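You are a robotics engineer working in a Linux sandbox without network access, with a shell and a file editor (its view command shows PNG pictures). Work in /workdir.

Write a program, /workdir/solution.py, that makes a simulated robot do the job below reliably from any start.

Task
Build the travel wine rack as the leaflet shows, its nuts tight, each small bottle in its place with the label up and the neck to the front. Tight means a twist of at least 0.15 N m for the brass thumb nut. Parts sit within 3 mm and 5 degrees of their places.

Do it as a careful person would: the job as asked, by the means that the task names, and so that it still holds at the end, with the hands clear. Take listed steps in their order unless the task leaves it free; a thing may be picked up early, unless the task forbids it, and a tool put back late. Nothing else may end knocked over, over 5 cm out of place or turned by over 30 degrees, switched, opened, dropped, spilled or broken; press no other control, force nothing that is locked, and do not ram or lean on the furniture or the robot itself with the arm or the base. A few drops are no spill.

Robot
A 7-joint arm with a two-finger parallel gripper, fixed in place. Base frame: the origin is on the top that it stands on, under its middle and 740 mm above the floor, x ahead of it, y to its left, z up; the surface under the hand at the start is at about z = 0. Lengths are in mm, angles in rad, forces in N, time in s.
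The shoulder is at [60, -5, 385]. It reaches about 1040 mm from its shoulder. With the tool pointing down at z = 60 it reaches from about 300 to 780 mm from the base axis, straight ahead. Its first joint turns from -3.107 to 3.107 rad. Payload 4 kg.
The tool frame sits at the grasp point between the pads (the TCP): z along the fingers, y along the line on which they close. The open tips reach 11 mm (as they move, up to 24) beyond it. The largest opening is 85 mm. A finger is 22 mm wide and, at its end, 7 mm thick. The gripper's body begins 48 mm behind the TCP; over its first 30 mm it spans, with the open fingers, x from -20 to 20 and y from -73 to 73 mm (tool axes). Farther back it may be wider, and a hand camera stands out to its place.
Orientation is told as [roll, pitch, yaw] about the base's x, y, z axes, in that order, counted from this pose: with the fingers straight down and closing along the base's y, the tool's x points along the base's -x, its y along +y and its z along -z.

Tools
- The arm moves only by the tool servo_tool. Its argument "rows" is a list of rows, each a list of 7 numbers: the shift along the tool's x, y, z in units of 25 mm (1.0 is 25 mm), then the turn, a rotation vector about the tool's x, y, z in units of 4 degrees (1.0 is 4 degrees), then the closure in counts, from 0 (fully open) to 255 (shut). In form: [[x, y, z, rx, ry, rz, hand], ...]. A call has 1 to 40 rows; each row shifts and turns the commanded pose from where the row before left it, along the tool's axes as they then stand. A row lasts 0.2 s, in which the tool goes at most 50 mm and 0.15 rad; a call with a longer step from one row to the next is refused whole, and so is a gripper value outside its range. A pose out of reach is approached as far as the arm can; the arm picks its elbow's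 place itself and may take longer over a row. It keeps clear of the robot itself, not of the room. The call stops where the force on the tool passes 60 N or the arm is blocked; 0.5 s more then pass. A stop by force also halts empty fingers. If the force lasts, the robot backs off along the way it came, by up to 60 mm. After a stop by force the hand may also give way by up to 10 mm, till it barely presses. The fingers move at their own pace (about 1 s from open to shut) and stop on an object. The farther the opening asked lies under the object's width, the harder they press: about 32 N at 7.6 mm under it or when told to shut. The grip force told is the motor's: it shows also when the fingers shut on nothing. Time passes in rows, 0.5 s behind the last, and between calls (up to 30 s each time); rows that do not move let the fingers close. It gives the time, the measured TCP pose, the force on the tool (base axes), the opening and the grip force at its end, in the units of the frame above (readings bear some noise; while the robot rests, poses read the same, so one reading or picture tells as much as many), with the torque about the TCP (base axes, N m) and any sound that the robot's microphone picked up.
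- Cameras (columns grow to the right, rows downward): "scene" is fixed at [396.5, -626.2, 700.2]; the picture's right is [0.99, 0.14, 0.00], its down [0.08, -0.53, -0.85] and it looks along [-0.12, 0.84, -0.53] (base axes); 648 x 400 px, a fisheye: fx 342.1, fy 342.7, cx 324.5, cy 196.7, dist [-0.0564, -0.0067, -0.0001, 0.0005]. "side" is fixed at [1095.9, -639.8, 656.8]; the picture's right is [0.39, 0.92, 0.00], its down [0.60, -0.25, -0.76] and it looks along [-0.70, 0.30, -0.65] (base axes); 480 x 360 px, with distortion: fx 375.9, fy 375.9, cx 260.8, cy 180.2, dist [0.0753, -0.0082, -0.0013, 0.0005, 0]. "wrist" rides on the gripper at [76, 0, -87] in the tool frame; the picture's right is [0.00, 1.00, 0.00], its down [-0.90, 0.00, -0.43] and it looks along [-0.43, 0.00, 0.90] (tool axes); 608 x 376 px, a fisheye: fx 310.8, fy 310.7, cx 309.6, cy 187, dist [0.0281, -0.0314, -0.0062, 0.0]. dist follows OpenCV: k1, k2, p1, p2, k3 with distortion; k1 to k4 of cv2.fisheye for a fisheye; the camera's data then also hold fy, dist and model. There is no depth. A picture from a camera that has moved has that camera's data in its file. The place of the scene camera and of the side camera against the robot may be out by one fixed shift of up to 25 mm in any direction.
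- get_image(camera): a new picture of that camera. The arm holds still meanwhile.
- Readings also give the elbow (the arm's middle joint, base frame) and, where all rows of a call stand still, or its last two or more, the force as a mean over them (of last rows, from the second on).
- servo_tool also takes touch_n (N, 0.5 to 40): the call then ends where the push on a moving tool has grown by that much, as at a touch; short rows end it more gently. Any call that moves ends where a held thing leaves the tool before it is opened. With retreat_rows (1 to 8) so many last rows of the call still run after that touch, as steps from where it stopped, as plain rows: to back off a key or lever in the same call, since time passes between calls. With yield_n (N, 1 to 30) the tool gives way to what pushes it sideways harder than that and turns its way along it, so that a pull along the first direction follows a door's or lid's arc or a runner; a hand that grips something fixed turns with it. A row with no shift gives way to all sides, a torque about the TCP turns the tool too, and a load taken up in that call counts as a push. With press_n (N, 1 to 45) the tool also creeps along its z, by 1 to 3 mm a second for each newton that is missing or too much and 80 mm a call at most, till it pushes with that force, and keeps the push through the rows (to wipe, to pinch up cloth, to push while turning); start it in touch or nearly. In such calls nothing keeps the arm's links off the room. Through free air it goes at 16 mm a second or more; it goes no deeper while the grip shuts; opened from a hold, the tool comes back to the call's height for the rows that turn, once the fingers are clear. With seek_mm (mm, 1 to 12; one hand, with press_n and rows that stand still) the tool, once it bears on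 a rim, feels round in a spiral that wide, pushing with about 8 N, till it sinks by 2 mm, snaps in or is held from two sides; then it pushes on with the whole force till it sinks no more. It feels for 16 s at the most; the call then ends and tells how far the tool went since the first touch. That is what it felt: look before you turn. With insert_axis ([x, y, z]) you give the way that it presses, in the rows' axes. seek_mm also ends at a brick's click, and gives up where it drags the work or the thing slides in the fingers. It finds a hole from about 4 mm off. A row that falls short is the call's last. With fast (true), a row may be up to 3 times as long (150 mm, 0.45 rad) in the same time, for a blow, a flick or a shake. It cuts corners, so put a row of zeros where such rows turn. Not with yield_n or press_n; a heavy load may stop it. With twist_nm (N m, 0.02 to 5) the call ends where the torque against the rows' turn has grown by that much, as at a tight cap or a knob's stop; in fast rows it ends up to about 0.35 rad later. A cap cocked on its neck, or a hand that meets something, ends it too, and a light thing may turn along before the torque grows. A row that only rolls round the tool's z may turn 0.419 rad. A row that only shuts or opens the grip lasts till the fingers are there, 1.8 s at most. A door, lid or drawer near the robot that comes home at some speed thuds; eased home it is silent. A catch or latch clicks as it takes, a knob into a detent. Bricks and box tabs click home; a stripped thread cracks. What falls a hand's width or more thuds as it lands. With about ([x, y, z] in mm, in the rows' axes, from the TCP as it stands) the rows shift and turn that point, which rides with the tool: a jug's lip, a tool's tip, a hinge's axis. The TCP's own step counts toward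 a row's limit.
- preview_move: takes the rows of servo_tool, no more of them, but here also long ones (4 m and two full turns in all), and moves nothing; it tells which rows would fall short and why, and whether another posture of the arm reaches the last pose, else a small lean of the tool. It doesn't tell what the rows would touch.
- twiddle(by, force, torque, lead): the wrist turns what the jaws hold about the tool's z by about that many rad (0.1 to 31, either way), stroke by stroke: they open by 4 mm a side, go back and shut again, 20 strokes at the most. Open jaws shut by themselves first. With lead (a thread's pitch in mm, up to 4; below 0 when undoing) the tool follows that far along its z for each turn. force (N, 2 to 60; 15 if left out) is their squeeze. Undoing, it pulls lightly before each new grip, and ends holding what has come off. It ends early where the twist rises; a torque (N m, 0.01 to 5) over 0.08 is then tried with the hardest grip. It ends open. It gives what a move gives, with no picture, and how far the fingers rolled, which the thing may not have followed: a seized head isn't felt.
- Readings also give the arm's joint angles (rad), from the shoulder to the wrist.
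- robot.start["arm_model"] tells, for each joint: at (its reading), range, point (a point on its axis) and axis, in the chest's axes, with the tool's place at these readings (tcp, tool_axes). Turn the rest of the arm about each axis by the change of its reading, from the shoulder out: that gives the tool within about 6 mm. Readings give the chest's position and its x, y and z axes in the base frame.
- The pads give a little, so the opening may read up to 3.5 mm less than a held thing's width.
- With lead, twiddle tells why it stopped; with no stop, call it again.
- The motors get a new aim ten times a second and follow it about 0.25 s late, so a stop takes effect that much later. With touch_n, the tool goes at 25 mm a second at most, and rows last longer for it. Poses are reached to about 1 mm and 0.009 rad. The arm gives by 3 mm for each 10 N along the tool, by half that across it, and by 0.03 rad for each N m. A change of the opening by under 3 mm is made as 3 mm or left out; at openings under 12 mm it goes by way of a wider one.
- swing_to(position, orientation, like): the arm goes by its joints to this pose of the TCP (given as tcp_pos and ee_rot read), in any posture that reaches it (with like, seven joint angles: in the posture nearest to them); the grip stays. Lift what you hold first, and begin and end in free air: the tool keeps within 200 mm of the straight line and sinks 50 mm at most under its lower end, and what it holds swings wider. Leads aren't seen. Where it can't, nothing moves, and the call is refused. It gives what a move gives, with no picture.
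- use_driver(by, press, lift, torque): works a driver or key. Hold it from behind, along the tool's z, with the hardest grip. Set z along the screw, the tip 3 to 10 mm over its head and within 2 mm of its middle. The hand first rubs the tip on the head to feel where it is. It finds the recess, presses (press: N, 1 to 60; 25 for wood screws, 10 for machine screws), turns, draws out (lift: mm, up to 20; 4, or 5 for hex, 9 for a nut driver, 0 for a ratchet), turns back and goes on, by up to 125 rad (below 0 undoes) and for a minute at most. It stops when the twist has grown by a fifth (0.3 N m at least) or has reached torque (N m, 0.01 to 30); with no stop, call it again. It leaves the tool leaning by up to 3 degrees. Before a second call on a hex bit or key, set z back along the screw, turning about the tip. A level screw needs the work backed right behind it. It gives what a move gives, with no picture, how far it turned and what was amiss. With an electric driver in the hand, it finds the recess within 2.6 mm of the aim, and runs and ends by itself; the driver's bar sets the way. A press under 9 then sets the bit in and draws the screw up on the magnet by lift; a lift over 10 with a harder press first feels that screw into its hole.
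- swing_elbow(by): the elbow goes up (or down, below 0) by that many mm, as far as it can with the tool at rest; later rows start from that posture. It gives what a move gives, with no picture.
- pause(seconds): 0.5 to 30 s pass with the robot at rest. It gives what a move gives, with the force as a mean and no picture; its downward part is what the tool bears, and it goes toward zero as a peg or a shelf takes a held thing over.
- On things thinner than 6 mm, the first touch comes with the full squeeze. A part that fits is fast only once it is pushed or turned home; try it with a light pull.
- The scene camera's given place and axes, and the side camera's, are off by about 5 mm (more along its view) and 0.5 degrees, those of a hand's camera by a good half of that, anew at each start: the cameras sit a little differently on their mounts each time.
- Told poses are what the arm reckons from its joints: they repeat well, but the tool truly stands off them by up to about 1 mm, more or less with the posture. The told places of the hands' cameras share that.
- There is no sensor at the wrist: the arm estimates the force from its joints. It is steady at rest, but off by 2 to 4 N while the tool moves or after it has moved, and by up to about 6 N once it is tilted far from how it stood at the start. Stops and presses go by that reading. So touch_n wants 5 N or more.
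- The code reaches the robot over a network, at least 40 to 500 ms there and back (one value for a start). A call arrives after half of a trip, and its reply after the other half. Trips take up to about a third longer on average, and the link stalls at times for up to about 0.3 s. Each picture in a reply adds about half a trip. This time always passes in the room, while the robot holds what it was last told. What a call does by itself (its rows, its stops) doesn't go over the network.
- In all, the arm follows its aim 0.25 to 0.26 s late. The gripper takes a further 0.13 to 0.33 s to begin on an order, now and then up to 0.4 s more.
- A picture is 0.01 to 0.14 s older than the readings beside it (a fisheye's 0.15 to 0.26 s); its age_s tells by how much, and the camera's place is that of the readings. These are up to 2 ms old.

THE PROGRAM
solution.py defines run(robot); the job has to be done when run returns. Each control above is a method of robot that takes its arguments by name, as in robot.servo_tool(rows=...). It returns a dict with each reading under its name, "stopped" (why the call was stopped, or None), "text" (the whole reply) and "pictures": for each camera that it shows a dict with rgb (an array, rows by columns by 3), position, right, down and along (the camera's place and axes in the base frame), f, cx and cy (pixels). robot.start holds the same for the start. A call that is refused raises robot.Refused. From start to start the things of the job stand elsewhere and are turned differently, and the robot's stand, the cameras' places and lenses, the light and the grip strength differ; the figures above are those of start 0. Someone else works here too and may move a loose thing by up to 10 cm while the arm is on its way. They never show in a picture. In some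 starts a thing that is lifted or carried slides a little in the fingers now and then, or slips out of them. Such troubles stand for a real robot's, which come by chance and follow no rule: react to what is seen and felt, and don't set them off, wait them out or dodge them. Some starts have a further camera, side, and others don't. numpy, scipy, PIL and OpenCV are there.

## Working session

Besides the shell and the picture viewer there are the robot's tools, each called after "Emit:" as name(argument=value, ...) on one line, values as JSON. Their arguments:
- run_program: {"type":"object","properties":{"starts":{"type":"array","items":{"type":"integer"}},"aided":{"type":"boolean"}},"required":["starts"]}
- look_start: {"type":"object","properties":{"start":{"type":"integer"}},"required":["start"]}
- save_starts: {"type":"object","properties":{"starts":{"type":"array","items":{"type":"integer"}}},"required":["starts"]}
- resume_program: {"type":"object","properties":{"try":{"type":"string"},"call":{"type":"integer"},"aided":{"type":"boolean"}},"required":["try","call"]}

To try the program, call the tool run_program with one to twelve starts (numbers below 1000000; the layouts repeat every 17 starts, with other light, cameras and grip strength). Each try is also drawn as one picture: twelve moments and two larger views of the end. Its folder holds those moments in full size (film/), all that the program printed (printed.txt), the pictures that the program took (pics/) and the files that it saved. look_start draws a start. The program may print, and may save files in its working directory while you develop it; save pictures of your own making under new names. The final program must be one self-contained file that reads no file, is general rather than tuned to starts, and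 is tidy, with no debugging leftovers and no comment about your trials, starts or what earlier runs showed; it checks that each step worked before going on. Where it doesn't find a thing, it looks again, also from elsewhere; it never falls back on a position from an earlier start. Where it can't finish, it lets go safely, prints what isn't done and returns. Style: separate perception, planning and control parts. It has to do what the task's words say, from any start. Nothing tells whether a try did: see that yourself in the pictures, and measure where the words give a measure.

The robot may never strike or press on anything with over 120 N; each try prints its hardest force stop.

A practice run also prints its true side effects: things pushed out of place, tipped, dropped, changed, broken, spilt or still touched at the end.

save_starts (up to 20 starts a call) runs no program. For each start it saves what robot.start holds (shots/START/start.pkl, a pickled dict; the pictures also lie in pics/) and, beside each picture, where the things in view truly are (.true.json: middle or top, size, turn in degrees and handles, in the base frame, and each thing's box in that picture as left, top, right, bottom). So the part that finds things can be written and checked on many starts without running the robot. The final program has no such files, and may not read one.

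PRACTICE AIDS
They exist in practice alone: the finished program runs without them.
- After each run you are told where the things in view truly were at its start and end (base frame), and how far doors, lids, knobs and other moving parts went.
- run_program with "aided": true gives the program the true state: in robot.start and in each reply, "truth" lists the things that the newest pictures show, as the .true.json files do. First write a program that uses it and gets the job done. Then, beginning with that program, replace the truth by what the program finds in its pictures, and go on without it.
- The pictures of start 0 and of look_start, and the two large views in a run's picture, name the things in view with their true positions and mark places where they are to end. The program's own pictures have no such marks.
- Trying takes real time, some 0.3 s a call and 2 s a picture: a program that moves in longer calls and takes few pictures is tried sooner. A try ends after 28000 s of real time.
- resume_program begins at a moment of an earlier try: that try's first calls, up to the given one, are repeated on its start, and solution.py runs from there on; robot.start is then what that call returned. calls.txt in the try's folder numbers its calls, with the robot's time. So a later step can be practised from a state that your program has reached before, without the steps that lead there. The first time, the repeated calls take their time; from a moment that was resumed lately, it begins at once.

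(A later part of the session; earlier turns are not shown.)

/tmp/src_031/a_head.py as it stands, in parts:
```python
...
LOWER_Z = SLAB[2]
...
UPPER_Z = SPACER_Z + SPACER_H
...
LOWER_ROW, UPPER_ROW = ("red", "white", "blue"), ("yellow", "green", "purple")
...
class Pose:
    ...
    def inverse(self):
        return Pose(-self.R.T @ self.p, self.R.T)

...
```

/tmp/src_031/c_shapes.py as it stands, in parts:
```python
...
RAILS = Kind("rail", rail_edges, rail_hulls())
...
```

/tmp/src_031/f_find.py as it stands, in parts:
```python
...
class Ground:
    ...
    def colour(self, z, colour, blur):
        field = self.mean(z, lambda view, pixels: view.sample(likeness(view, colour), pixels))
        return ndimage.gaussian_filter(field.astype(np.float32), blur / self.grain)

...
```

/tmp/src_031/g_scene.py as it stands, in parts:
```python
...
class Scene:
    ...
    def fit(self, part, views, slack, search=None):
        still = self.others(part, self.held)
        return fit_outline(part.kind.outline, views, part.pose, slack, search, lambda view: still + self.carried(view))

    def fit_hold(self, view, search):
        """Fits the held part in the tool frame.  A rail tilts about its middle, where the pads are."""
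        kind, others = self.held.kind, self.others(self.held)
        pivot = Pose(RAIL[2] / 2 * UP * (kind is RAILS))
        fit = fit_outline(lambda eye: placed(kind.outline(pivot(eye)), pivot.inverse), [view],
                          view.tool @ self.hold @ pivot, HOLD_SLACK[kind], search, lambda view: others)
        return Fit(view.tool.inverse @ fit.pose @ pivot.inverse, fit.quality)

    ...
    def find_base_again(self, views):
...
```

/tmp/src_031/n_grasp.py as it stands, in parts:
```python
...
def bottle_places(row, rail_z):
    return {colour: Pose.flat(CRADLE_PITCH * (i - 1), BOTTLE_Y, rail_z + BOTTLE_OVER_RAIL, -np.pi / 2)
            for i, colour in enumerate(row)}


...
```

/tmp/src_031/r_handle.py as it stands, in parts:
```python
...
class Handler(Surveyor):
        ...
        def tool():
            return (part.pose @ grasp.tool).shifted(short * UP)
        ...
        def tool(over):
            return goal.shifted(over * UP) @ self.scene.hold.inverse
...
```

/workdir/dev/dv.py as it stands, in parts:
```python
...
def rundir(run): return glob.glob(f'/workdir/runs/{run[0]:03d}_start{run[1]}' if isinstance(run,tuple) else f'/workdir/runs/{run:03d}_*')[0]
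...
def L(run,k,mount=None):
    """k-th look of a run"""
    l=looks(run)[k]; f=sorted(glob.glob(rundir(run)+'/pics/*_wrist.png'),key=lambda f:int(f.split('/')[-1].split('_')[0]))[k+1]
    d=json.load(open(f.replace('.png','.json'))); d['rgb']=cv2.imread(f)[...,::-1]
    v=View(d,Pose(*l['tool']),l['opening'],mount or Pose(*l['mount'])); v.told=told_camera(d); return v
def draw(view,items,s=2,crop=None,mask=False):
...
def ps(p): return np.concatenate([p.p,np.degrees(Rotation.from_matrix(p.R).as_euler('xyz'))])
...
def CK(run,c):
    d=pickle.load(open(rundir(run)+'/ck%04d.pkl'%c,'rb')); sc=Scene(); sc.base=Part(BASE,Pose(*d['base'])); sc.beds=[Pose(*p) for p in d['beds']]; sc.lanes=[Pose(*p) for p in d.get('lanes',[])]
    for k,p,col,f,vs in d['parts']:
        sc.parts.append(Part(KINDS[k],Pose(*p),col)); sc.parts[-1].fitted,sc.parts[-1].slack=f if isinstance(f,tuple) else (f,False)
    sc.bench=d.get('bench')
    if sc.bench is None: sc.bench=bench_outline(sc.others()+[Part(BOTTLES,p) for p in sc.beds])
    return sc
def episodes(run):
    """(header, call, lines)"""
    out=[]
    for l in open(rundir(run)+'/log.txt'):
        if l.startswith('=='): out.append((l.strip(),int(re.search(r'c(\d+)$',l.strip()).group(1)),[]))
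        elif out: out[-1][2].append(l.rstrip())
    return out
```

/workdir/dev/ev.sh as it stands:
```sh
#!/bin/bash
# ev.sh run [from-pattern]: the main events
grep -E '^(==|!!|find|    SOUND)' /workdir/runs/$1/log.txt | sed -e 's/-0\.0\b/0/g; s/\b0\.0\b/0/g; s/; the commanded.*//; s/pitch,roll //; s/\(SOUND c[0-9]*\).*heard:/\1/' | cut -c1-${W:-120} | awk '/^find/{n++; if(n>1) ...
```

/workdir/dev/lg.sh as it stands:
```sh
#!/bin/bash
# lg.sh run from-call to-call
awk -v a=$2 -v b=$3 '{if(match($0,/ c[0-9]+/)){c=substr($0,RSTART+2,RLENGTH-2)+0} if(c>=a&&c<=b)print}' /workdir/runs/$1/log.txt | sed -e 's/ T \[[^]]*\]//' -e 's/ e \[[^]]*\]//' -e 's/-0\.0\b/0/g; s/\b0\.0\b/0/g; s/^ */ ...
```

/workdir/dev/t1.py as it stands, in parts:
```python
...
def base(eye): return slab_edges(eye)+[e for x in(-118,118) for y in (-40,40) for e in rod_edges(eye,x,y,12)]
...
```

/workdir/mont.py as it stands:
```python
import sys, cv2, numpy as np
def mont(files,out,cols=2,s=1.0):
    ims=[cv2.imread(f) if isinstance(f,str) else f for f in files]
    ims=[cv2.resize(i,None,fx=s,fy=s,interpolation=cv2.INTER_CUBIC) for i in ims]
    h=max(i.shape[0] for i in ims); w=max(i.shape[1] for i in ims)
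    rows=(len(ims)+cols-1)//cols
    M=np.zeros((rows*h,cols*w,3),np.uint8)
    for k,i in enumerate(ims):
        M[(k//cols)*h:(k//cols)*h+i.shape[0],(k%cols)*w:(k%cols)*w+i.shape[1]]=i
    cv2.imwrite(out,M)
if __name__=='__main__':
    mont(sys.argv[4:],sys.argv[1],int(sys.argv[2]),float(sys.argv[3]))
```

View /workdir/v/m.png

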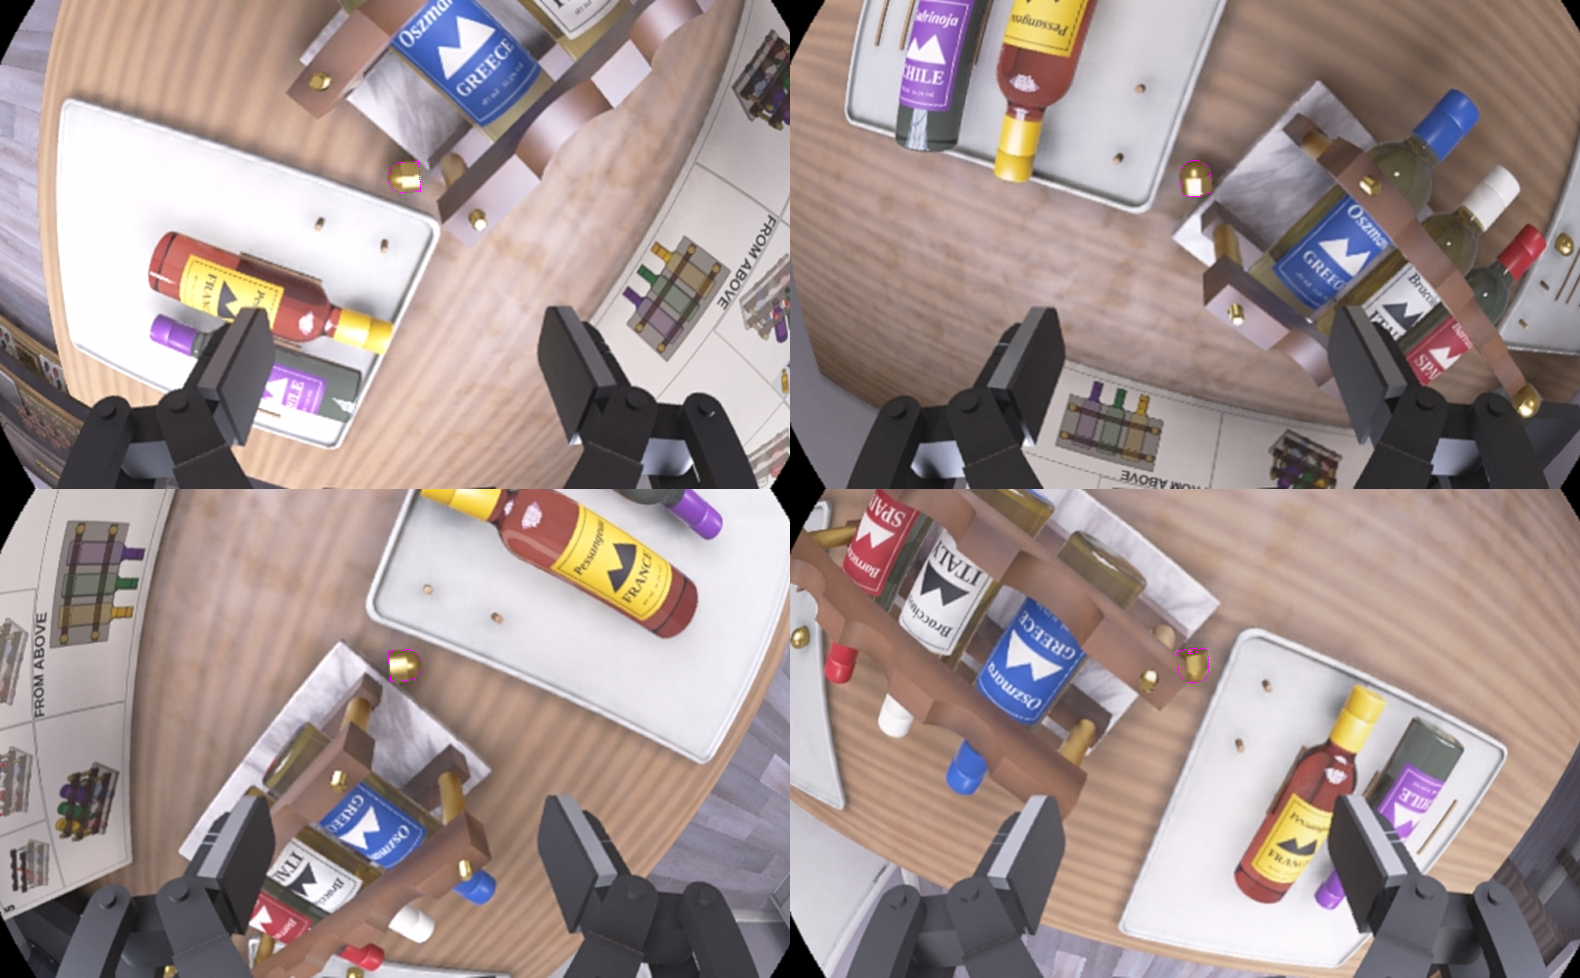

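```bash
cd /workdir; for s in 227 228; do echo; W=170 dev/ev.sh 031_start$s | tail -22 | head -16; done
```

```text
== INSPECT c278
== TAKE spacer [619.3 -201.6 5.0 0 0 165.0] to [-118.0 -40.0 46.0 0 0 -165.0] [0 0] c288
== TAKE spacer [619.2 -251.8 5.0 0 0 150.0] to [-118.0 40.0 46.0 0 0 -165.0] [0 0] c321
== TAKE spacer [197.1 -270.3 5.0 0 0 120.0] to [118.0 -40.0 46.0 0 0 -165.0] [0 0] c348
== TAKE spacer [203.9 -220.5 5.0 0 0 90.0] to [118.0 40.0 46.0 0 0 -165.0] [0 0] c377
== INSPECT c407
== TAKE rail [730.4 -409.5 5.0 0 0 -0.3] to [0 40.0 98.0 0 0 180.0] [15.0 0] c419
== TAKE rail [730.2 -463.6 5.0 0 0 179.7] to [0 -40.0 98.0 0 0 0] [21.0 0] c457
    SOUND c472 thud stopped in row 6: the held thing left the tool
!! MISHAP c472 stopped in row 6: the held thing left the tool
find L109 [671 -431 244] missing  | fallen rail [721 -442 16 -2 1 -1] q0.79
!! MISHAP c481 no rail can be brought to its place
find L113 [731 -464 6] missing  | fallen rail [721 -441 16 -2 1 -1] q0.79
!! MISHAP c490 no rail can be brought to its place
find L117 [731 -464 6] missing  | fallen rail [721 -441 16 -2 1 -1] q0.79
!! MISHAP c499 no rail can be brought to its place

== INSPECT c374
== TAKE spacer [669.2 -202.7 5.0 0 0 165.0] to [-118.0 -40.0 46.0 0 0 90.0] [0 0] c385
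== TAKE spacer [669.0 -252.5 5.0 0 0 150.0] to [-118.0 40.0 46.0 0 0 90.0] [0 0] c419
== TAKE spacer [261.5 -261.5 5.0 0 0 135.0] to [118.0 -40.0 46.0 0 0 165.0] [0 0] c449
== TAKE spacer [261.0 -211.2 5.0 0 0 135.0] to [118.0 40.0 46.0 0 0 165.0] [0 0] c474
== INSPECT c506
== TAKE rail [781.0 -409.6 5.0 0 0 179.9] to [0 40.0 98.0 0 0 0] [24.0 0] c517
== TAKE rail [781.4 -463.3 5.0 0 0 179.9] to [0 -40.0 98.0 0 0 180.0] [33.0 0] c557
    SOUND c575 thud stopped in row 4: the held thing left the tool
!! MISHAP c575 stopped in row 4: the held thing left the tool
find L135 [766 -463 241] missing  | fallen rail [784 -460 13 -1 -0 1] q0.83
!! MISHAP c584 no rail can be brought to its place
find L139 [780 -464 7] missing  | fallen rail [784 -460 13 -1 -0 1] q0.81
!! MISHAP c593 no rail can be brought to its place
find L143 [780 -464 7] missing  | fallen rail [784 -460 14 -1 -0 1] q0.82
!! MISHAP c602 no rail can be brought to its place
```

```bash
cd /workdir; cat > /tmp/a.py <<'E'
exec(open('/workdir/dev/dv.py').read())
ims=[]
for s,ks,c in ((227,(109,110),481),(228,(135,137),584)):
    cs=sorted(int(f[-8:-4]) for f in glob.glob(rundir((31,s))+'/ck*.pkl')); print(cs[-8:])
    sc=CK((31,s),cs[-1]); p=[p for p in sc.parts if p.fallen][0]
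    ims+=[draw(L((31,s),k),[(p.kind.outline,p.pose)],s=1.3) for k in ks]
mont(ims,'/workdir/v/m.png',2)
E
OMP_NUM_THREADS=1 python3 /tmp/a.py
```

```text
[419, 457, 481, 490, 499, 508, 517, 526]
[517, 557, 584, 593, 602, 611, 620, 629]
```

View /workdir/v/m.png

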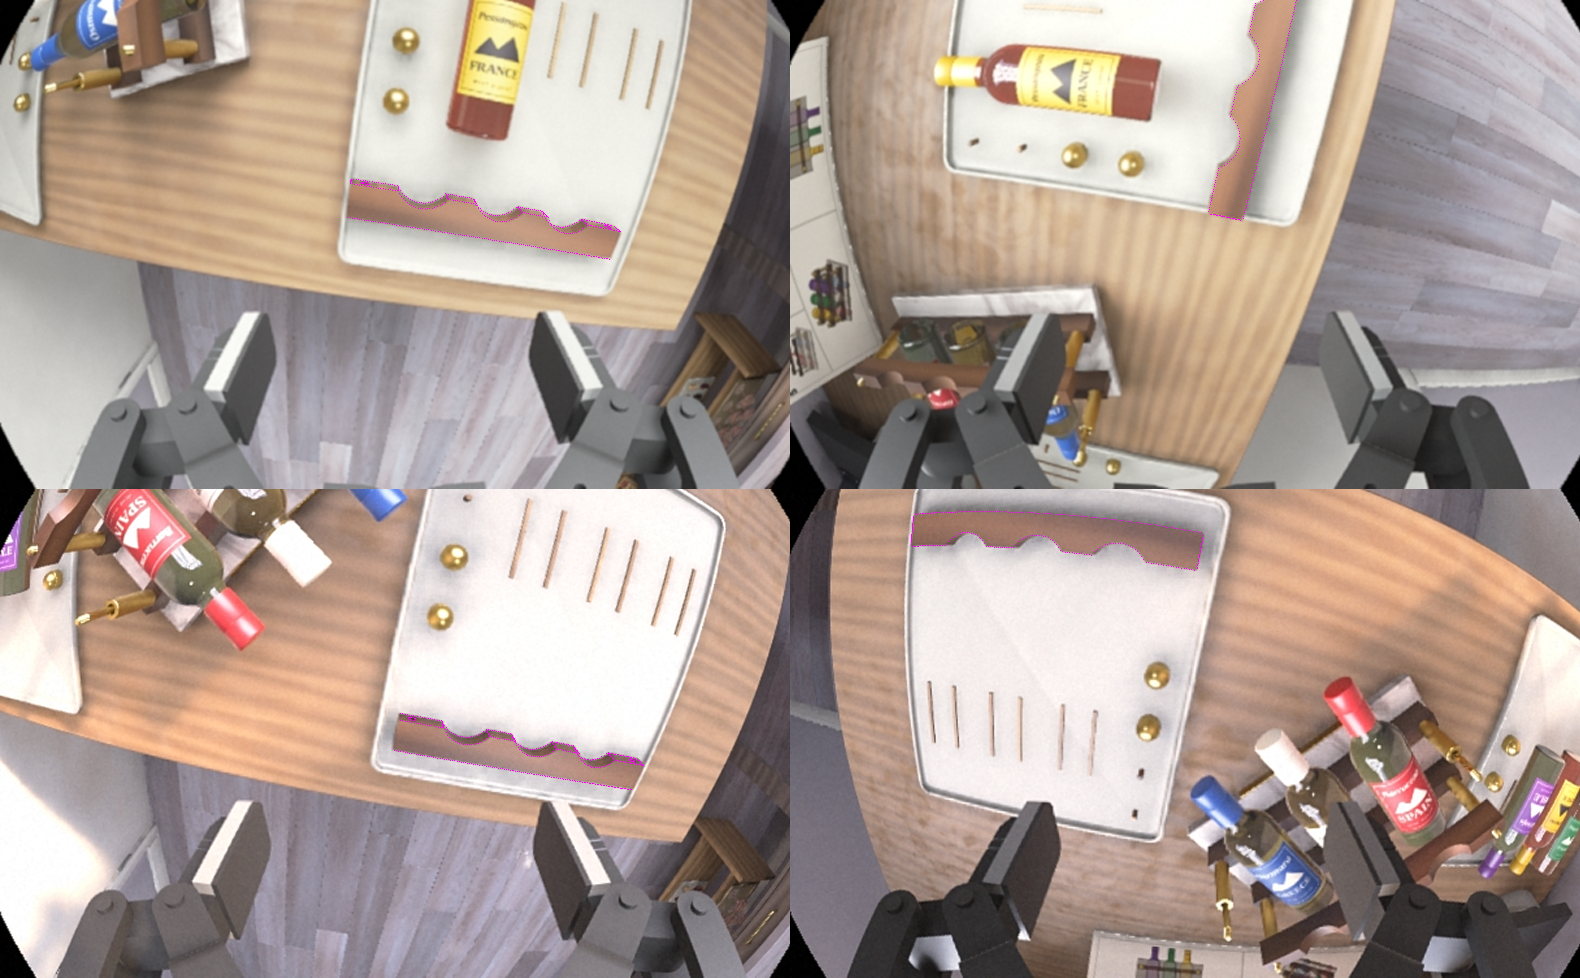

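```bash
cd /workdir; W=150 dev/ev.sh 031_start234 | tail -12; grep -n "green bottle" runs/031_start234/log.txt | cut -c1-150 | tail -14; tail -6 runs/031_start234/log.txt | cut -c1-150; cat runs/031_start234/printed.txt; ls runs/031_start234/film; ls runs/031_start234 | grep -v ck
```

```text
== TAKE nut [215.9 -308.5 5.0 0 0 15.0] to [118.0 -40.0 128.0 0 0 0] [0 0] c699
!! MISHAP c705 the nut is not where it was
find L163 [216 -308 5] missing  | 
== TAKE nut [141.9 -375.8 5.0 0 0 60.0] to [118.0 -40.0 128.0 0 0 0] [0 0] c717
== TIGHTEN [429.3 -56.4 134.3] lean 0.00 20 c740
== TAKE nut [212.9 -258.7 5.0 0 0 30.0] to [118.0 40.0 128.0 0 0 0] [0 0] c775
== TIGHTEN [350.1 -45.3 134.0] lean 0.00 20 c800
== INSPECT c839
== TAKE yellow bottle [684.3 -221.3 29.5 0 0 89.9] to [-68.0 -37.0 140.5 0 0 -90.0] [0 0] c849
== TAKE purple bottle [70.5 -233.9 29.5 0 0 93.1] to [68.0 -37.0 140.5 0 0 -90.0] [-5.9 12.0] c875
== TAKE green bottle [-2.7 -240.3 29.5 0 0 -86.8] to [0 -37.0 140.5 0 0 -90.0] [-6.0 0] c902
== INSPECT c931
20:  L16  green bottle [-2.8 -1.0 1.3 0.0 0.0 -3.3] q0.95 body0.9 cap1.0 collar0.9 crown1.0 heel0.9 label00.9 label10.9 seam1.0
33:  L20  green bottle [2.1 0.7 2.4 -0.0 0.0 0.4] q0.92 body0.9 cap1.0 collar1.0 crown0.6 heel0.7 label00.9 label11.0 seam1.0
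580:== TAKE green bottle [-2.7 -240.3 29.5 -0.0 0.0 -86.8] to [-0.0 -37.0 140.5 0.0 0.0 -90.0] pitch,roll [-6.0 0.0] c902
581:  L209  green bottle [-0.5 0.8 0.5 -0.0 0.0 -0.4] q0.89 body0.9 cap1.0 collar0.7 heel0.5 label00.9 label10.9 seam0.7
582:  L210  green bottle [0.5 -0.1 1.6 0.0 -0.0 0.0] q0.90 body0.9 cap0.9 collar1.0 heel0.1 label00.9 label11.0
585:  L211  green bottle [0.2 -0.0 0.4 -0.0 -0.0 0.1] q0.89 body0.9 cap0.9 collar1.0 label00.8 label10.9
587:  L212 HELD green bottle [0.3 -0.2 0.1 0.0 -0.3 -0.1] q0.91
589:  L213 HELD green bottle [-1.1 0.8 -6.0 -0.0 -1.6 0.2] q0.63
593:  L214 HELD green bottle [1.3 0.1 1.1 -0.0 -0.5 0.1] q0.62
602:  L218  green bottle [1.7 0.4 1.2 -1.0 0.0 0.2] q0.72 body0.8 cap1.0 collar0.4 crown0.3 heel0.3 label00.5 label10.9 seam0.8
    swing_elbow  c932 t2430 [396.7 -170.7 183.4] e [0.0 0.0 0.0 0.0 0.0 0.0] F [1.5 0.1 -3.0] T [0.04 0.43 0.12] w 54.9 g0 el31 J [-0.15 0.16] 0.30 
    swing_elbow  c934 t2436 [375.1 -168.6 300.2] e [0.0 0.0 0.0 0.0 0.0 0.0] F [1.9 0.7 -1.6] T [0.06 0.48 0.07] w 54.9 g0 el11 J [-0.07 2.06] 2.08 
  L218  base [-0.3 -0.4 0.0 -0.0 0.0 0.0] q0.99 slab1.0
  L218  green bottle [1.7 0.4 1.2 -1.0 0.0 0.2] q0.72 body0.8 cap1.0 collar0.4 crown0.3 heel0.3 label00.5 label10.9 seam0.8
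  L218  yellow bottle [0.8 0.2 1.5 -1.6 0.0 0.4] q0.89 body0.8 cap1.0 collar0.7 crown1.0 heel0.3 label01.0 label11.0 seam1.0
  L218  purple bottle [0.0 1.0 1.0 0.7 0.1 0.0] q0.88 body0.9 cap0.9 collar0.9 crown1.0 heel0.3 label01.0 label11.0 seam0.7
Trying again: the nut is not where it was.
The rack is built.
00_0s.png
01_55s.png
02_110s.png
03_199s.png
04_313s.png
05_483s.png
06_787s.png
07_972s.png
08_1214s.png
09_1572s.png
10_1987s.png
11_2455s.png
calls.txt
film
film.png
log.txt
looks.txt
pics
printed.txt
solution.py
```

```bash
cd /workdir; W=170 dev/lg.sh 031_start234 902 932; cat > /tmp/a.py <<'E'
exec(open('/workdir/dev/dv.py').read())
R=(31,234); sc=CK(R,902)
b=[p for p in sc.parts if p.colour=='green'][0]
v=L(R,211); b.pose=sc.fit(b,[v],[4,4,.7,1e-4,1e-4,.04],[3,3,0,0,0,.02]).pose
sc.held,sc.hold=b,v.tool.inverse@b.pose
ims=[]
for k in (212,213,214):
    v=L(R,k); f=sc.fit_hold(v,[3,1,6,0,.05,0]); print(k,ps(sc.hold.inverse@f.pose),f.quality)
    for s in ([12,1,10,0,.15,0],[8,1,10,0,.1,0]):
        g=sc.fit_hold(v,s); print('   ',ps(sc.hold.inverse@g.pose),g.quality)
    sc.hold=f.pose; ims.append(draw(v,[(b.kind.outline,v.tool@f.pose)],s=1.3))
sc.held=None
b.pose=sc.base.pose@bottle_places(UPPER_ROW,UPPER_Z)['green']
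vs=[L(R,k) for k in range(215,219)]
for s in (4,8,12):
    f=sc.fit(b,vs,[s,3,1.5,.1,.003,.02],[s,4,0,0,0,0]); print(ps(b.pose.inverse@f.pose),f.quality)
ims.append(draw(vs[1],[(b.kind.outline,b.pose)],s=1.3))
mont(ims,'/workdir/v/m.png',2)
E
OMP_NUM_THREADS=1 python3 /tmp/a.py
```

```text
== TAKE green bottle [-2.7 -240.3 29.5 0 0 -86.8] to [0 -37.0 140.5 0 0 -90.0] pitch,roll [-6.0 0] c902
L209  green bottle [-0.5 0.8 0.5 0 0 -0.4] q0.89 body0.9 cap1.0 collar0.7 heel0.5 label00.9 label10.9 seam0.7
L210  green bottle [0.5 -0.1 1.6 0 0 0] q0.90 body0.9 cap0.9 collar1.0 heel0.1 label00.9 label11.0
>to c909 t2389 [-1.8 -219.7 35.3] F [1.7 -0.4 -0.7] w 54.9 g0 el6 J [0.06 0.14] 0.29 
land1 c911 t2393 [-3.2 -221.2 37.1] F [2.3 0.6 -2.2] w 54.9 g0 el6 J [0.05 0.14] 0.29 
L211  green bottle [0.2 0 0.4 0 0 0.1] q0.89 body0.9 cap0.9 collar1.0 label00.8 label10.9
grip0 c913 t2395 [-3.1 -221.2 37.1] F [2.4 0.7 -2.2] w 49.3 g39 el6 J [0.05 0.14] 0.29 
L212 HELD green bottle [0.3 -0.2 0.1 0 -0.3 -0.1] q0.91
L213 HELD green bottle [-1.1 0.8 -6.0 0 -1.6 0.2] q0.63
L213  base [0 -0.3 0 0 0 0] q0.60 slab0.8
>to c920 t2409 [392.0 -170.8 161.0] F [1.5 -0.5 -4.7] w 49.3 g39 el66 J [-0.34 -0.02] 0.31 
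z 149.4
L214 HELD green bottle [1.3 0.1 1.1 0 -0.5 0.1] q0.62
land4 c928 t2424 [392.7 -170.4 154.3] F [8.9 6.7 7.1] w 49.3 g39 el65 J [-0.33 -0.02] 0.30 
>to c929 t2426 [391.6 -170.0 153.2] F [2.0 -0.1 -5.1] w 49.3 g39 el65 J [-0.33 -0.02] 0.30 r 4: touch
z 142.5
grip55 c930 t2427 [392.0 -170.1 153.6] F [2.3 -0.1 -1.7] w 54.9 g0 el65 J [-0.33 -0.02] 0.30 
== INSPECT c931
212 [ 2.58 -0.21  2.44 -0.   -0.41  0.45] 0.9069767441860465
    [ 2.6  -0.17  2.43 -0.   -0.45  0.42] 0.9360730593607306
    [ 2.58 -0.21  2.42 -0.   -0.4   0.45] 0.9069767441860465
213 [-1.09  0.79 -6.03 -0.01 -1.48  0.24] 0.5904920767306088
    [ 5.53  0.02 -9.65  0.    6.52  0.01] 0.9007936507936508
    [ 5.52  0.03 -9.67  0.    6.52  0.01] 0.9087301587301587
214 [ 1.35  0.02  1.1  -0.   -0.57  0.12] 0.6260434056761268
    [ 7.63 -1.09 -0.14 -0.02  4.29 -0.24] 0.7239459029435164
    [ 6.53 -0.9  -3.81 -0.01  7.93 -0.09] 0.904
[ 2.06  0.09  1.23 -1.04  0.03  0.25] 0.7149819718275421
[ 7.11  0.22  0.97 -0.56  0.02  0.18] 0.8698769764103306
[ 7.11  0.22  0.97 -0.53  0.02  0.17] 0.8664649778258932
```

View /workdir/v/m.png

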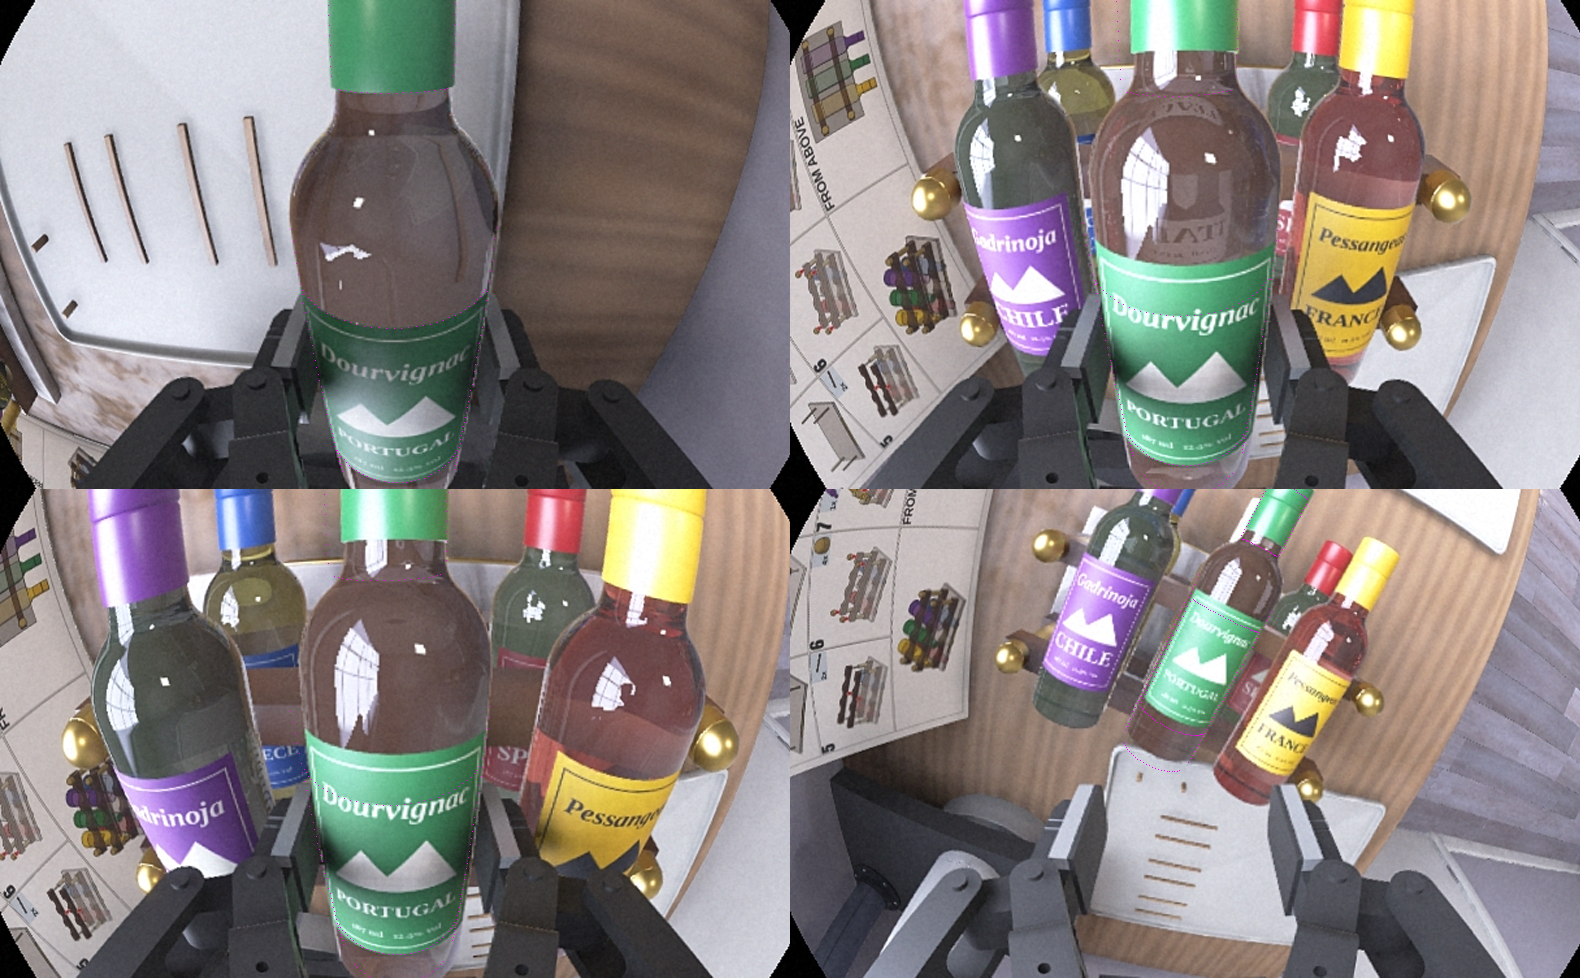

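```bash
cd /workdir; cat > dev/h11.py <<'E'
exec(open('/workdir/dev/dv.py').read())
# inspections of bottles: narrow against wide search
for d in sorted(sum([glob.glob('/workdir/runs/%s_*'%a) for a in sys.argv[1:]],[])):
    R=(int(d[-12:-9]),int(d[-3:])); cs=sorted(int(f[-8:-4]) for f in glob.glob(d+'/ck*.pkl'))
    for h,c,ls in episodes(R):
        bl=[l for l in ls if re.match(r'  L\d+  \w+ bottle',l)]
        if 'INSPECT' not in h or not bl: continue
        k=int(bl[0].split()[0][1:]); vs=[L(R,i) for i in range(k-3,k+1)]
        sc=CK(R,max(x for x in cs if x<=c)); cols=[l.split()[1] for l in bl if l.split()[0]=='L%d'%k]
        pl={**bottle_places(LOWER_ROW,LOWER_Z),**bottle_places(UPPER_ROW,UPPER_Z)}
        for p in sc.parts:
            if p.colour in cols: p.pose=sc.base.pose@pl[p.colour]; p.fitted=True
        sc.find_base_again(vs); o=[]
        for p in sc.parts:
            if p.colour in cols:
                a=sc.fit(p,vs,[3,3,1.5,.1,.003,.02],[4,4,0,0,0,0]); b=sc.fit(p,vs,[8,3,1.5,.1,.003,.02],[14,4,0,0,0,0])
                ea,eb=ps(p.pose.inverse@a.pose),ps(p.pose.inverse@b.pose)
                o.append('%s %.1f/%.1f y%.1f r%.0f q%.2f/%.2f'%(p.colour[0],ea[0],eb[0],eb[1],eb[3],a.quality,b.quality))
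        print(R,c,' | '.join(o),flush=True)
E
OMP_NUM_THREADS=1 python3 dev/h11.py 031 > /tmp/o1 & OMP_NUM_THREADS=1 python3 dev/h11.py 029 >/tmp/o2; wait; cat /tmp/o1 /tmp/o2; grep -h "HELD.*bottle" runs/031*/log.txt runs/029*/log.txt runs/027*/log.txt | awk '{q=substr($NF,2); h[int(q*20)/20]++} END{for(k in h) print k,h[k]}' | sort -n
```

```text
(31, 226) 337 r -0.9/-0.9 y0.0 r-1 q0.88/0.89 | b 0.7/0.7 y0.8 r0 q0.91/0.91 | w -0.8/-0.8 y0.4 r2 q0.85/0.84
(31, 226) 947 g 0.8/0.8 y0.4 r-1 q0.88/0.88 | y 0.9/0.9 y0.4 r-0 q0.84/0.84 | p -0.0/-0.0 y0.6 r0 q0.90/0.90
(31, 227) 278 r -1.1/-1.1 y-0.4 r-1 q0.89/0.89 | b 0.5/0.5 y0.1 r-0 q0.85/0.84 | w -0.4/-0.4 y-0.3 r-1 q0.81/0.81
(31, 228) 327 r 1.2/1.2 y-0.2 r-1 q0.86/0.86 | b 1.4/1.4 y0.0 r-0 q0.92/0.92 | w 1.2/1.2 y-0.3 r5 q0.90/0.90
(31, 228) 374 r 1.4/1.4 y-0.1 r-1 q0.87/0.87 | b 1.5/1.5 y0.2 r-0 q0.92/0.92 | w 1.0/1.0 y0.0 r2 q0.85/0.85
(31, 229) 248 r -0.2/-0.2 y-0.3 r-0 q0.90/0.89 | b 0.4/0.4 y0.3 r0 q0.89/0.89 | w -2.0/-2.0 y0.2 r-1 q0.87/0.86
(31, 230) 249 r 1.1/1.1 y0.0 r1 q0.90/0.89 | b 0.8/0.8 y0.4 r0 q0.83/0.84 | w 1.0/1.0 y0.0 r1 q0.80/0.80
(31, 230) 832 g 0.7/0.7 y0.5 r0 q0.85/0.85 | y 0.6/0.6 y0.8 r1 q0.82/0.82 | p -0.0/-0.0 y0.8 r-0 q0.88/0.88
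(31, 231) 252 r 0.1/0.1 y-0.2 r-2 q0.93/0.92 | b -0.2/-0.2 y0.4 r1 q0.89/0.89 | w 1.1/1.1 y0.2 r2 q0.81/0.81
(31, 231) 1386 g -1.2/-1.2 y-0.2 r-0 q0.86/0.85 | y -0.4/-0.4 y0.3 r0 q0.84/0.85 | p -0.9/-0.9 y0.1 r0 q0.86/0.86
(31, 232) 248 r 0.1/0.1 y-0.1 r-1 q0.91/0.91 | b 0.5/0.5 y0.4 r1 q0.89/0.89 | w -1.0/-1.0 y0.3 r-1 q0.88/0.88
(31, 232) 1106 g 0.7/0.7 y0.2 r-0 q0.87/0.87 | y -0.9/-0.9 y0.3 r0 q0.85/0.85 | p 0.6/0.5 y0.3 r-1 q0.85/0.85
(31, 233) 278 r 0.5/0.5 y-0.2 r-1 q0.89/0.89 | b 3.1/3.1 y0.0 r2 q0.86/0.86 | w -0.5/-0.5 y-0.3 r-1 q0.81/0.82
(31, 233) 324 r 0.4/0.4 y-0.3 r-2 q0.87/0.87 | b -0.3/-0.2 y-0.5 r-0 q0.89/0.89 | w -0.6/-0.6 y-0.6 r0 q0.80/0.81
(31, 233) 1024 g 0.3/0.3 y1.1 r1 q0.78/0.78 | p -0.9/-0.9 y1.1 r-1 q0.78/0.78 | y 1.0/1.0 y1.0 r-0 q0.87/0.87
(31, 234) 308 r -0.1/-0.1 y-0.5 r-1 q0.92/0.92 | b 1.2/1.2 y0.4 r1 q0.92/0.92 | w 0.2/0.2 y0.1 r-1 q0.87/0.87
(31, 234) 931 g 1.7/6.7 y0.5 r-0 q0.72/0.87 | y 0.8/0.8 y0.2 r-2 q0.89/0.90 | p 0.0/0.1 y1.0 r1 q0.88/0.88
(31, 235) 337 r 1.6/1.6 y-0.6 r-2 q0.91/0.91 | b 0.5/0.5 y0.0 r1 q0.85/0.85 | w -0.3/-0.3 y-0.3 r1 q0.76/0.76
(31, 235) 938 g 1.0/1.0 y-0.4 r-0 q0.81/0.82 | y -0.3/-0.3 y-0.4 r-1 q0.84/0.84 | p -0.1/-0.1 y-0.4 r-1 q0.83/0.82
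(31, 236) 327 r -0.5/-0.5 y-0.4 r0 q0.84/0.86 | b -0.6/-0.6 y-0.2 r1 q0.88/0.87 | w -0.1/-0.1 y-0.7 r-1 q0.85/0.85
(31, 236) 953 g 0.3/0.3 y-0.9 r-1 q0.77/0.78 | y -0.8/-0.8 y-1.0 r-1 q0.84/0.84 | p -0.9/-0.9 y-0.6 r-0 q0.80/0.80
(31, 237) 352 r -0.2/-0.2 y-0.7 r-1 q0.89/0.89 | b 0.2/0.1 y0.0 r0 q0.89/0.89 | w -3.6/-3.6 y-0.2 r-0 q0.85/0.85
(31, 237) 393 r -0.2/-0.2 y-0.9 r-2 q0.90/0.90 | b 0.1/0.1 y-0.0 r1 q0.89/0.89 | w -0.2/-0.2 y-0.4 r1 q0.82/0.82
(31, 237) 1047 y -1.2/-1.2 y0.2 r-0 q0.86/0.86 | g 0.1/0.1 y0.2 r-2 q0.84/0.83 | p -0.9/-0.9 y0.2 r-1 q0.84/0.84
(29, 214) 236 r -0.1/-0.1 y-0.6 r-2 q0.87/0.87 | b -0.0/-0.0 y0.5 r2 q0.84/0.84 | w -0.6/-0.6 y-0.3 r-2 q0.84/0.84
(29, 214) 1471 g -0.3/-0.3 y-0.1 r-2 q0.84/0.84 | y 0.1/0.1 y-0.2 r-1 q0.76/0.76 | p 0.8/0.8 y0.1 r-1 q0.80/0.80
(29, 215) 235 r -0.6/-0.6 y0.1 r-1 q0.85/0.85 | b 0.7/0.7 y0.2 r0 q0.82/0.82 | w -0.7/-0.7 y0.2 r1 q0.81/0.81
(29, 215) 1107 g 0.1/0.1 y0.1 r0 q0.80/0.80 | y -1.4/-1.4 y0.3 r-1 q0.80/0.80 | p 1.2/1.1 y0.3 r1 q0.80/0.81
(29, 216) 336 r -0.2/-0.2 y0.2 r-1 q0.85/0.85 | b 0.4/0.4 y0.4 r0 q0.85/0.85 | w 0.6/0.6 y0.4 r-1 q0.80/0.80
(29, 216) 918 g 0.3/0.3 y0.8 r1 q0.78/0.79 | y 0.1/0.2 y0.7 r-1 q0.79/0.79 | p -0.6/-0.6 y0.7 r2 q0.82/0.82
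(29, 217) 298 r 0.6/0.6 y-0.6 r1 q0.86/0.86 | b 0.2/0.2 y-0.3 r2 q0.89/0.89 | w 1.0/1.0 y-0.0 r1 q0.78/0.78
(29, 217) 882 g 0.5/0.5 y0.8 r3 q0.80/0.81 | y 1.0/1.0 y0.7 r1 q0.78/0.78 | p 0.5/0.5 y0.7 r2 q0.80/0.80
(29, 218) 344 r 1.1/1.1 y0.1 r-1 q0.85/0.85 | b 0.5/0.5 y0.3 r1 q0.84/0.84 | w -0.8/-0.8 y-0.0 r-3 q0.79/0.78
(29, 218) 964 g -0.5/-0.4 y-0.6 r-2 q0.74/0.74 | y -0.6/-0.6 y-0.3 r-2 q0.79/0.79 | p -1.5/-1.5 y-0.3 r0 q0.75/0.75
(29, 219) 317 r -0.3/-0.3 y-0.0 r-1 q0.85/0.85 | b -1.3/-1.3 y0.6 r1 q0.83/0.84 | w -0.9/-0.9 y0.1 r-3 q0.78/0.79
(29, 220) 277 r -1.2/-1.2 y0.5 r-0 q0.91/0.91 | b 0.2/0.2 y0.7 r1 q0.87/0.87 | w -0.9/-0.9 y0.5 r0 q0.82/0.82
(29, 221) 243 r -0.2/-0.2 y-0.3 r0 q0.86/0.86 | b 0.4/0.4 y-0.0 r0 q0.87/0.88 | w -2.3/-2.3 y-0.3 r-1 q0.80/0.81
(29, 221) 286 r -0.1/-0.1 y-0.6 r-1 q0.91/0.90 | b 0.4/0.4 y0.1 r1 q0.88/0.88 | w 1.9/1.9 y-0.2 r-1 q0.83/0.83
(29, 221) 906 g -0.3/-0.3 y-0.4 r-1 q0.84/0.84 | y -0.5/-0.5 y-0.5 r-1 q0.84/0.85 | p -1.2/-1.2 y-0.4 r-1 q0.85/0.85
(29, 222) 334 r 0.5/0.5 y-0.0 r-1 q0.90/0.90 | b 0.6/0.6 y0.5 r2 q0.88/0.87 | w -1.4/-1.4 y0.1 r-2 q0.83/0.83
(29, 222) 943 g 1.5/1.5 y0.1 r1 q0.89/0.89 | y 1.4/1.4 y0.2 r1 q0.87/0.87 | p 1.2/1.2 y0.2 r1 q0.88/0.88
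(29, 223) 236 r -0.0/-0.0 y-0.5 r-1 q0.89/0.90 | b 1.3/1.3 y0.2 r1 q0.90/0.89 | w 0.3/0.3 y0.0 r1 q0.89/0.89
(29, 223) 859 g -0.6/-0.6 y0.7 r2 q0.81/0.80 | y 0.9/0.9 y0.0 r-0 q0.83/0.83 | p -0.8/-0.8 y0.7 r1 q0.81/0.80
(29, 224) 317 r 0.4/0.4 y0.0 r-0 q0.89/0.90 | b 0.5/0.5 y-0.1 r-0 q0.91/0.90 | w 0.9/0.9 y-0.2 r-2 q0.85/0.85
(29, 224) 906 g 0.7/0.7 y0.3 r-1 q0.78/0.78 | y 0.3/0.3 y0.5 r0 q0.81/0.81 | p 0.2/0.2 y0.6 r-4 q0.85/0.85
(29, 225) 237 r 0.1/0.1 y0.6 r-1 q0.91/0.92 | b 2.1/2.2 y0.6 r-0 q0.91/0.91 | w 0.8/0.8 y0.5 r0 q0.89/0.89
(29, 225) 1349 g 1.5/1.5 y0.5 r0 q0.77/0.77 | y 1.0/1.0 y0.5 r1 q0.83/0.81 | p -0.1/-0.1 y0.3 r-1 q0.85/0.84
0 504
0.6 2
0.65 7
0.7 27
0.75 51
0.8 42
0.85 67
0.9 35
0.95 15
```

```bash
cd /workdir; cat > dev/h12.py <<'E'
exec(open('/workdir/dev/dv.py').read())
# in-hand fits: narrow against wide search
for d in sorted(sum([glob.glob('/workdir/runs/%s'%a) for a in sys.argv[1:]],[])):
    R=(int(d[-12:-9]),int(d[-3:])); n=0
    for h,c,ls in episodes(R):
        m=re.match(r'== TAKE (rail|\w+ bottle) \[(\S+) (\S+)',h)
        if not m or not glob.glob(d+'/ck%04d.pkl'%c): continue
        sc=CK(R,c); b=min([p for p in sc.parts if str(p)==m.group(1)],key=lambda p:np.hypot(*(p.pose.p[:2]-[float(m.group(2)),float(m.group(3))])))
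        for l in ls:
            if 'MISHAP' in l: break
            g=re.match(r'  L(\d+) (HELD)? ?'+m.group(1),l)
            if not g: continue
            v=L(R,int(g.group(1))); sw=b.kind.swing
            if not g.group(2): b.pose=sc.fit(b,[v],[4,4,.7,1e-4,1e-4,4*sw],[7,7,0,0,0,3.5*sw]).pose; hold=v.tool.inverse@b.pose; continue
            if not sc.held: sc.held,sc.hold=b,hold
            f=sc.fit_hold(v,[3*(b.kind is not RAILS),1,6,0,.05,0]); n+=1
            if f.quality<.85:
                w=sc.fit_hold(v,[12,1,12,0,.15,0])
                if w.quality>f.quality+.03: print(R,'L'+g.group(1),b,'q%.2f/%.2f'%(f.quality,w.quality),ps(sc.hold.inverse@f.pose).round(1),ps(sc.hold.inverse@w.pose).round(1),flush=True)
                if w.quality>f.quality+.1: f=w
            sc.hold=f.pose
    print(R,n,flush=True)
E
OMP_NUM_THREADS=1 timeout 560 python3 dev/h12.py '031_*' > /tmp/o1 & OMP_NUM_THREADS=1 timeout 560 python3 dev/h12.py '029_*' >/tmp/o2; wait; cat /tmp/o1 /tmp/o2
```

```text
(31, 226) 47
(31, 227) L32 rail q0.84/0.87 [ 0.1  0.  -0.1 -0.  -0.2  0. ] [ 0.7 -0.  -0.6 -0.  -0.6 -0. ]
(31, 227) 28
(31, 228) L68 purple bottle q0.74/0.79 [ 0.  -0.  -0.   0.  -0.  -0.1] [ 0.3 -0.  -0.2  0.  -0.2 -0. ]
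(31, 228) L73 white bottle q0.67/0.72 [-0.1 -1.8 -1.7  0.   0.2  0.1] [ 0.1 -2.4 -1.3  0.  -0.3 -0.1]
(31, 228) L74 white bottle q0.70/0.74 [ 0.2 -0.8 -0.1 -0.  -0.4  0.1] [-0.4 -2.  -3.7 -0.   1.3 -0.2]
(31, 228) 36
(31, 229) L48 red bottle q0.73/0.78 [-1.1 -0.5  0.6 -0.   0.6 -0.1] [-1.2 -0.5  0.6 -0.   0.6 -0.1]
(31, 229) 29
(31, 230) 38
(31, 231) L61 white bottle q0.74/0.78 [-1.2 -0.1  0.5  0.   0.9  0.1] [-0.6 -0.2  0.   0.   0.6  0. ]
(31, 231) L62 white bottle q0.76/0.80 [ 0.3 -0.1 -0.3  0.  -0.1 -0.1] [ 0.4 -0.  -0.2  0.  -0.2 -0.1]
(31, 231) L234 green bottle q0.75/0.82 [ 0.3  0.  -0.8  0.  -1.2 -0.1] [ 0.1 -0.  -0.3  0.  -0.2 -0.1]
(31, 231) L246 purple bottle q0.84/0.89 [ 0.3  0.3 -0.5 -0.  -1.3  0. ] [ 0.3  0.1 -0.5 -0.  -1.2  0.2]
(31, 231) L248 purple bottle q0.76/0.90 [ 0.  -0.  -0.   0.  -0.1 -0.1] [ 0.   0.3  0.   0.  -0.1 -0.2]
(31, 231) 38
(31, 232) L60 white bottle q0.75/0.80 [-0.2  0.2  0.  -0.   0.1 -0. ] [-0.2  0.1  0.  -0.   0.1 -0.1]
(31, 232) 38
(31, 233) L37 rail q0.82/0.88 [-0.  -0.1 -0.1 -0.   0.   0.1] [-0.5 -0.1 -0.6 -0.  -0.1  0.1]
(31, 233) L38 rail q0.84/0.90 [ 0.1 -0.   0.  -0.  -0.6  0. ] [-1.7  0.1 -1.4  0.   0.9 -0.1]
(31, 233) L39 rail q0.84/0.89 [-0.1 -0.  -0.1 -0.   0.1  0. ] [-1.4  0.  -1.1  0.   1.2 -0.1]
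(31, 233) L40 rail q0.84/0.90 [-0.2  0.  -0.1 -0.   0.2  0. ] [-1.4  0.1 -1.1 -0.   1.3 -0.1]
(31, 233) L213 green bottle q0.63/0.90 [ 0.  -0.8 -0.5  0.  -0.  -0.1] [ 6.1 -0.8  1.8 -0.  -0.2  0.4]
(31, 233) L215 green bottle q0.83/0.89 [ 0.  -0.4  0.   0.  -0.1 -0.1] [ 0.  -0.   0.  -0.  -0.1  0. ]
(31, 233) 43
(31, 234) L206 purple bottle q0.72/0.81 [-1.2 -0.3  0.6  0.   0.4  0. ] [-0.9 -0.2  0.3  0.   0.3  0.1]
(31, 234) L213 green bottle q0.63/0.90 [-1.   0.8 -6.  -0.  -1.6  0.2] [ 5.6  0.  -9.6 -0.   6.4 -0. ]
(31, 234) 44
(31, 235) L32 rail q0.82/0.86 [ 0.1 -0.  -0.  -0.  -0.1  0. ] [-0.4 -0.   0.4 -0.   0.2  0. ]
(31, 235) L60 yellow bottle q0.85/0.92 [-1.1  0.7  0.4  0.   0.8  0. ] [-0.3  0.7 -0.1  0.   0.3  0. ]
(31, 235) 47
(31, 236) 47
(31, 237) L228 yellow bottle q0.74/0.80 [-0.  -0.5 -0.1  0.  -0.  -0.1] [-0.   0.1 -0.1 -0.  -0.   0. ]
(31, 237) 43
(29, 214) L50 blue bottle q0.65/0.86 [ 0.4 -0.4  0.2  0.   0.1 -0.1] [ 5.9 -0.2  1.8  0.  -0.2 -0.2]
(29, 214) 35
(29, 215) L45 red bottle q0.71/0.75 [-0.1  0.3 -0.1 -0.   0.   0. ] [-0.2  0.1 -0.  -0.   0.1 -0. ]
(29, 215) 30
(29, 216) L29 rail q0.78/0.86 [-0.1 -0.  -0.4  0.  -0.1 -0. ] [-1.7 -0.1 -1.6  0.   1.2  0. ]
(29, 216) L39 rail q0.80/0.86 [-0.1 -0.  -0.1 -0.   0.3  0. ] [-1.4  0.1 -1.   0.   1.4 -0. ]
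(29, 216) L43 rail q0.83/0.89 [-0.  -0.   0.1 -0.   0.3  0.1] [ 0.3  0.   0.3 -0.   0.1  0.1]
(29, 216) 42
(29, 217) L46 red bottle q0.81/0.85 [-0.6  0.   0.3 -0.   0.2  0. ] [ 0.1  0.  -0.1 -0.  -0.2  0.1]
(29, 217) L110 rail q0.77/1.00 [-0.4 -0.1 -5.8  0.   2.   0.1] [ 1.   0.  -4.  -0.   0.4  0.1]
(29, 217) 37
(29, 218) L192 green bottle q0.80/0.89 [ 1.2  0.  -4.5 -0.   0.3 -0. ] [-0.  -0.  -7.8  0.   3.2  0. ]
(29, 218) 42
(29, 219) L29 rail q0.83/0.90 [-0.1  0.  -0.1  0.   0.  -0. ] [-0.5 -0.  -0.5 -0.   0.1 -0. ]
(29, 219) L51 blue bottle q0.76/0.84 [ 0.2 -0.3  0.1  0.  -0.4 -0. ] [ 0.3 -0.2  0.2 -0.  -0.4  0. ]
(29, 219) 28
(29, 220) L99 rail q0.82/0.88 [-0.1  0.   0.2 -0.   0.5 -0. ] [-0.1  0.1  0.3 -0.   1.1 -0.1]
(29, 220) 24
(29, 221) L184 green bottle q0.84/0.90 [ 0.3 -0.3  0.1  0.  -0.3 -0.1] [ 0.5 -0.2 -0.   0.  -0.5 -0. ]
(29, 221) L197 purple bottle q0.77/0.82 [-0.1 -0.1 -0.   0.   0.1  0.1] [-0.9 -0.1  0.5  0.   0.8  0. ]
(29, 221) 32
(29, 222) L74 purple bottle q0.68/0.77 [-0.9  0.4  0.7  0.   0.3  0. ] [-0.9  0.5  0.7  0.   0.3  0.1]
(29, 222) L205 green bottle q0.77/0.82 [-0.   0.2 -0.1  0.   0.1  0.1] [-0.2  0.4  0.1 -0.   0.6 -0.1]
(29, 222) 33
(29, 223) L176 green bottle q0.69/0.93 [-0.2 -0.6  0.3 -0.   0.9 -0.1] [ 5.1 -0.4  1.1 -0.  -0.   0. ]
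(29, 223) 30
(29, 224) L187 yellow bottle q0.83/0.88 [-0.8  0.5  0.4 -0.   0.7 -0.2] [-0.5  0.5  0.2 -0.   0.5 -0.2]
(29, 224) 39
(29, 225) 30
```

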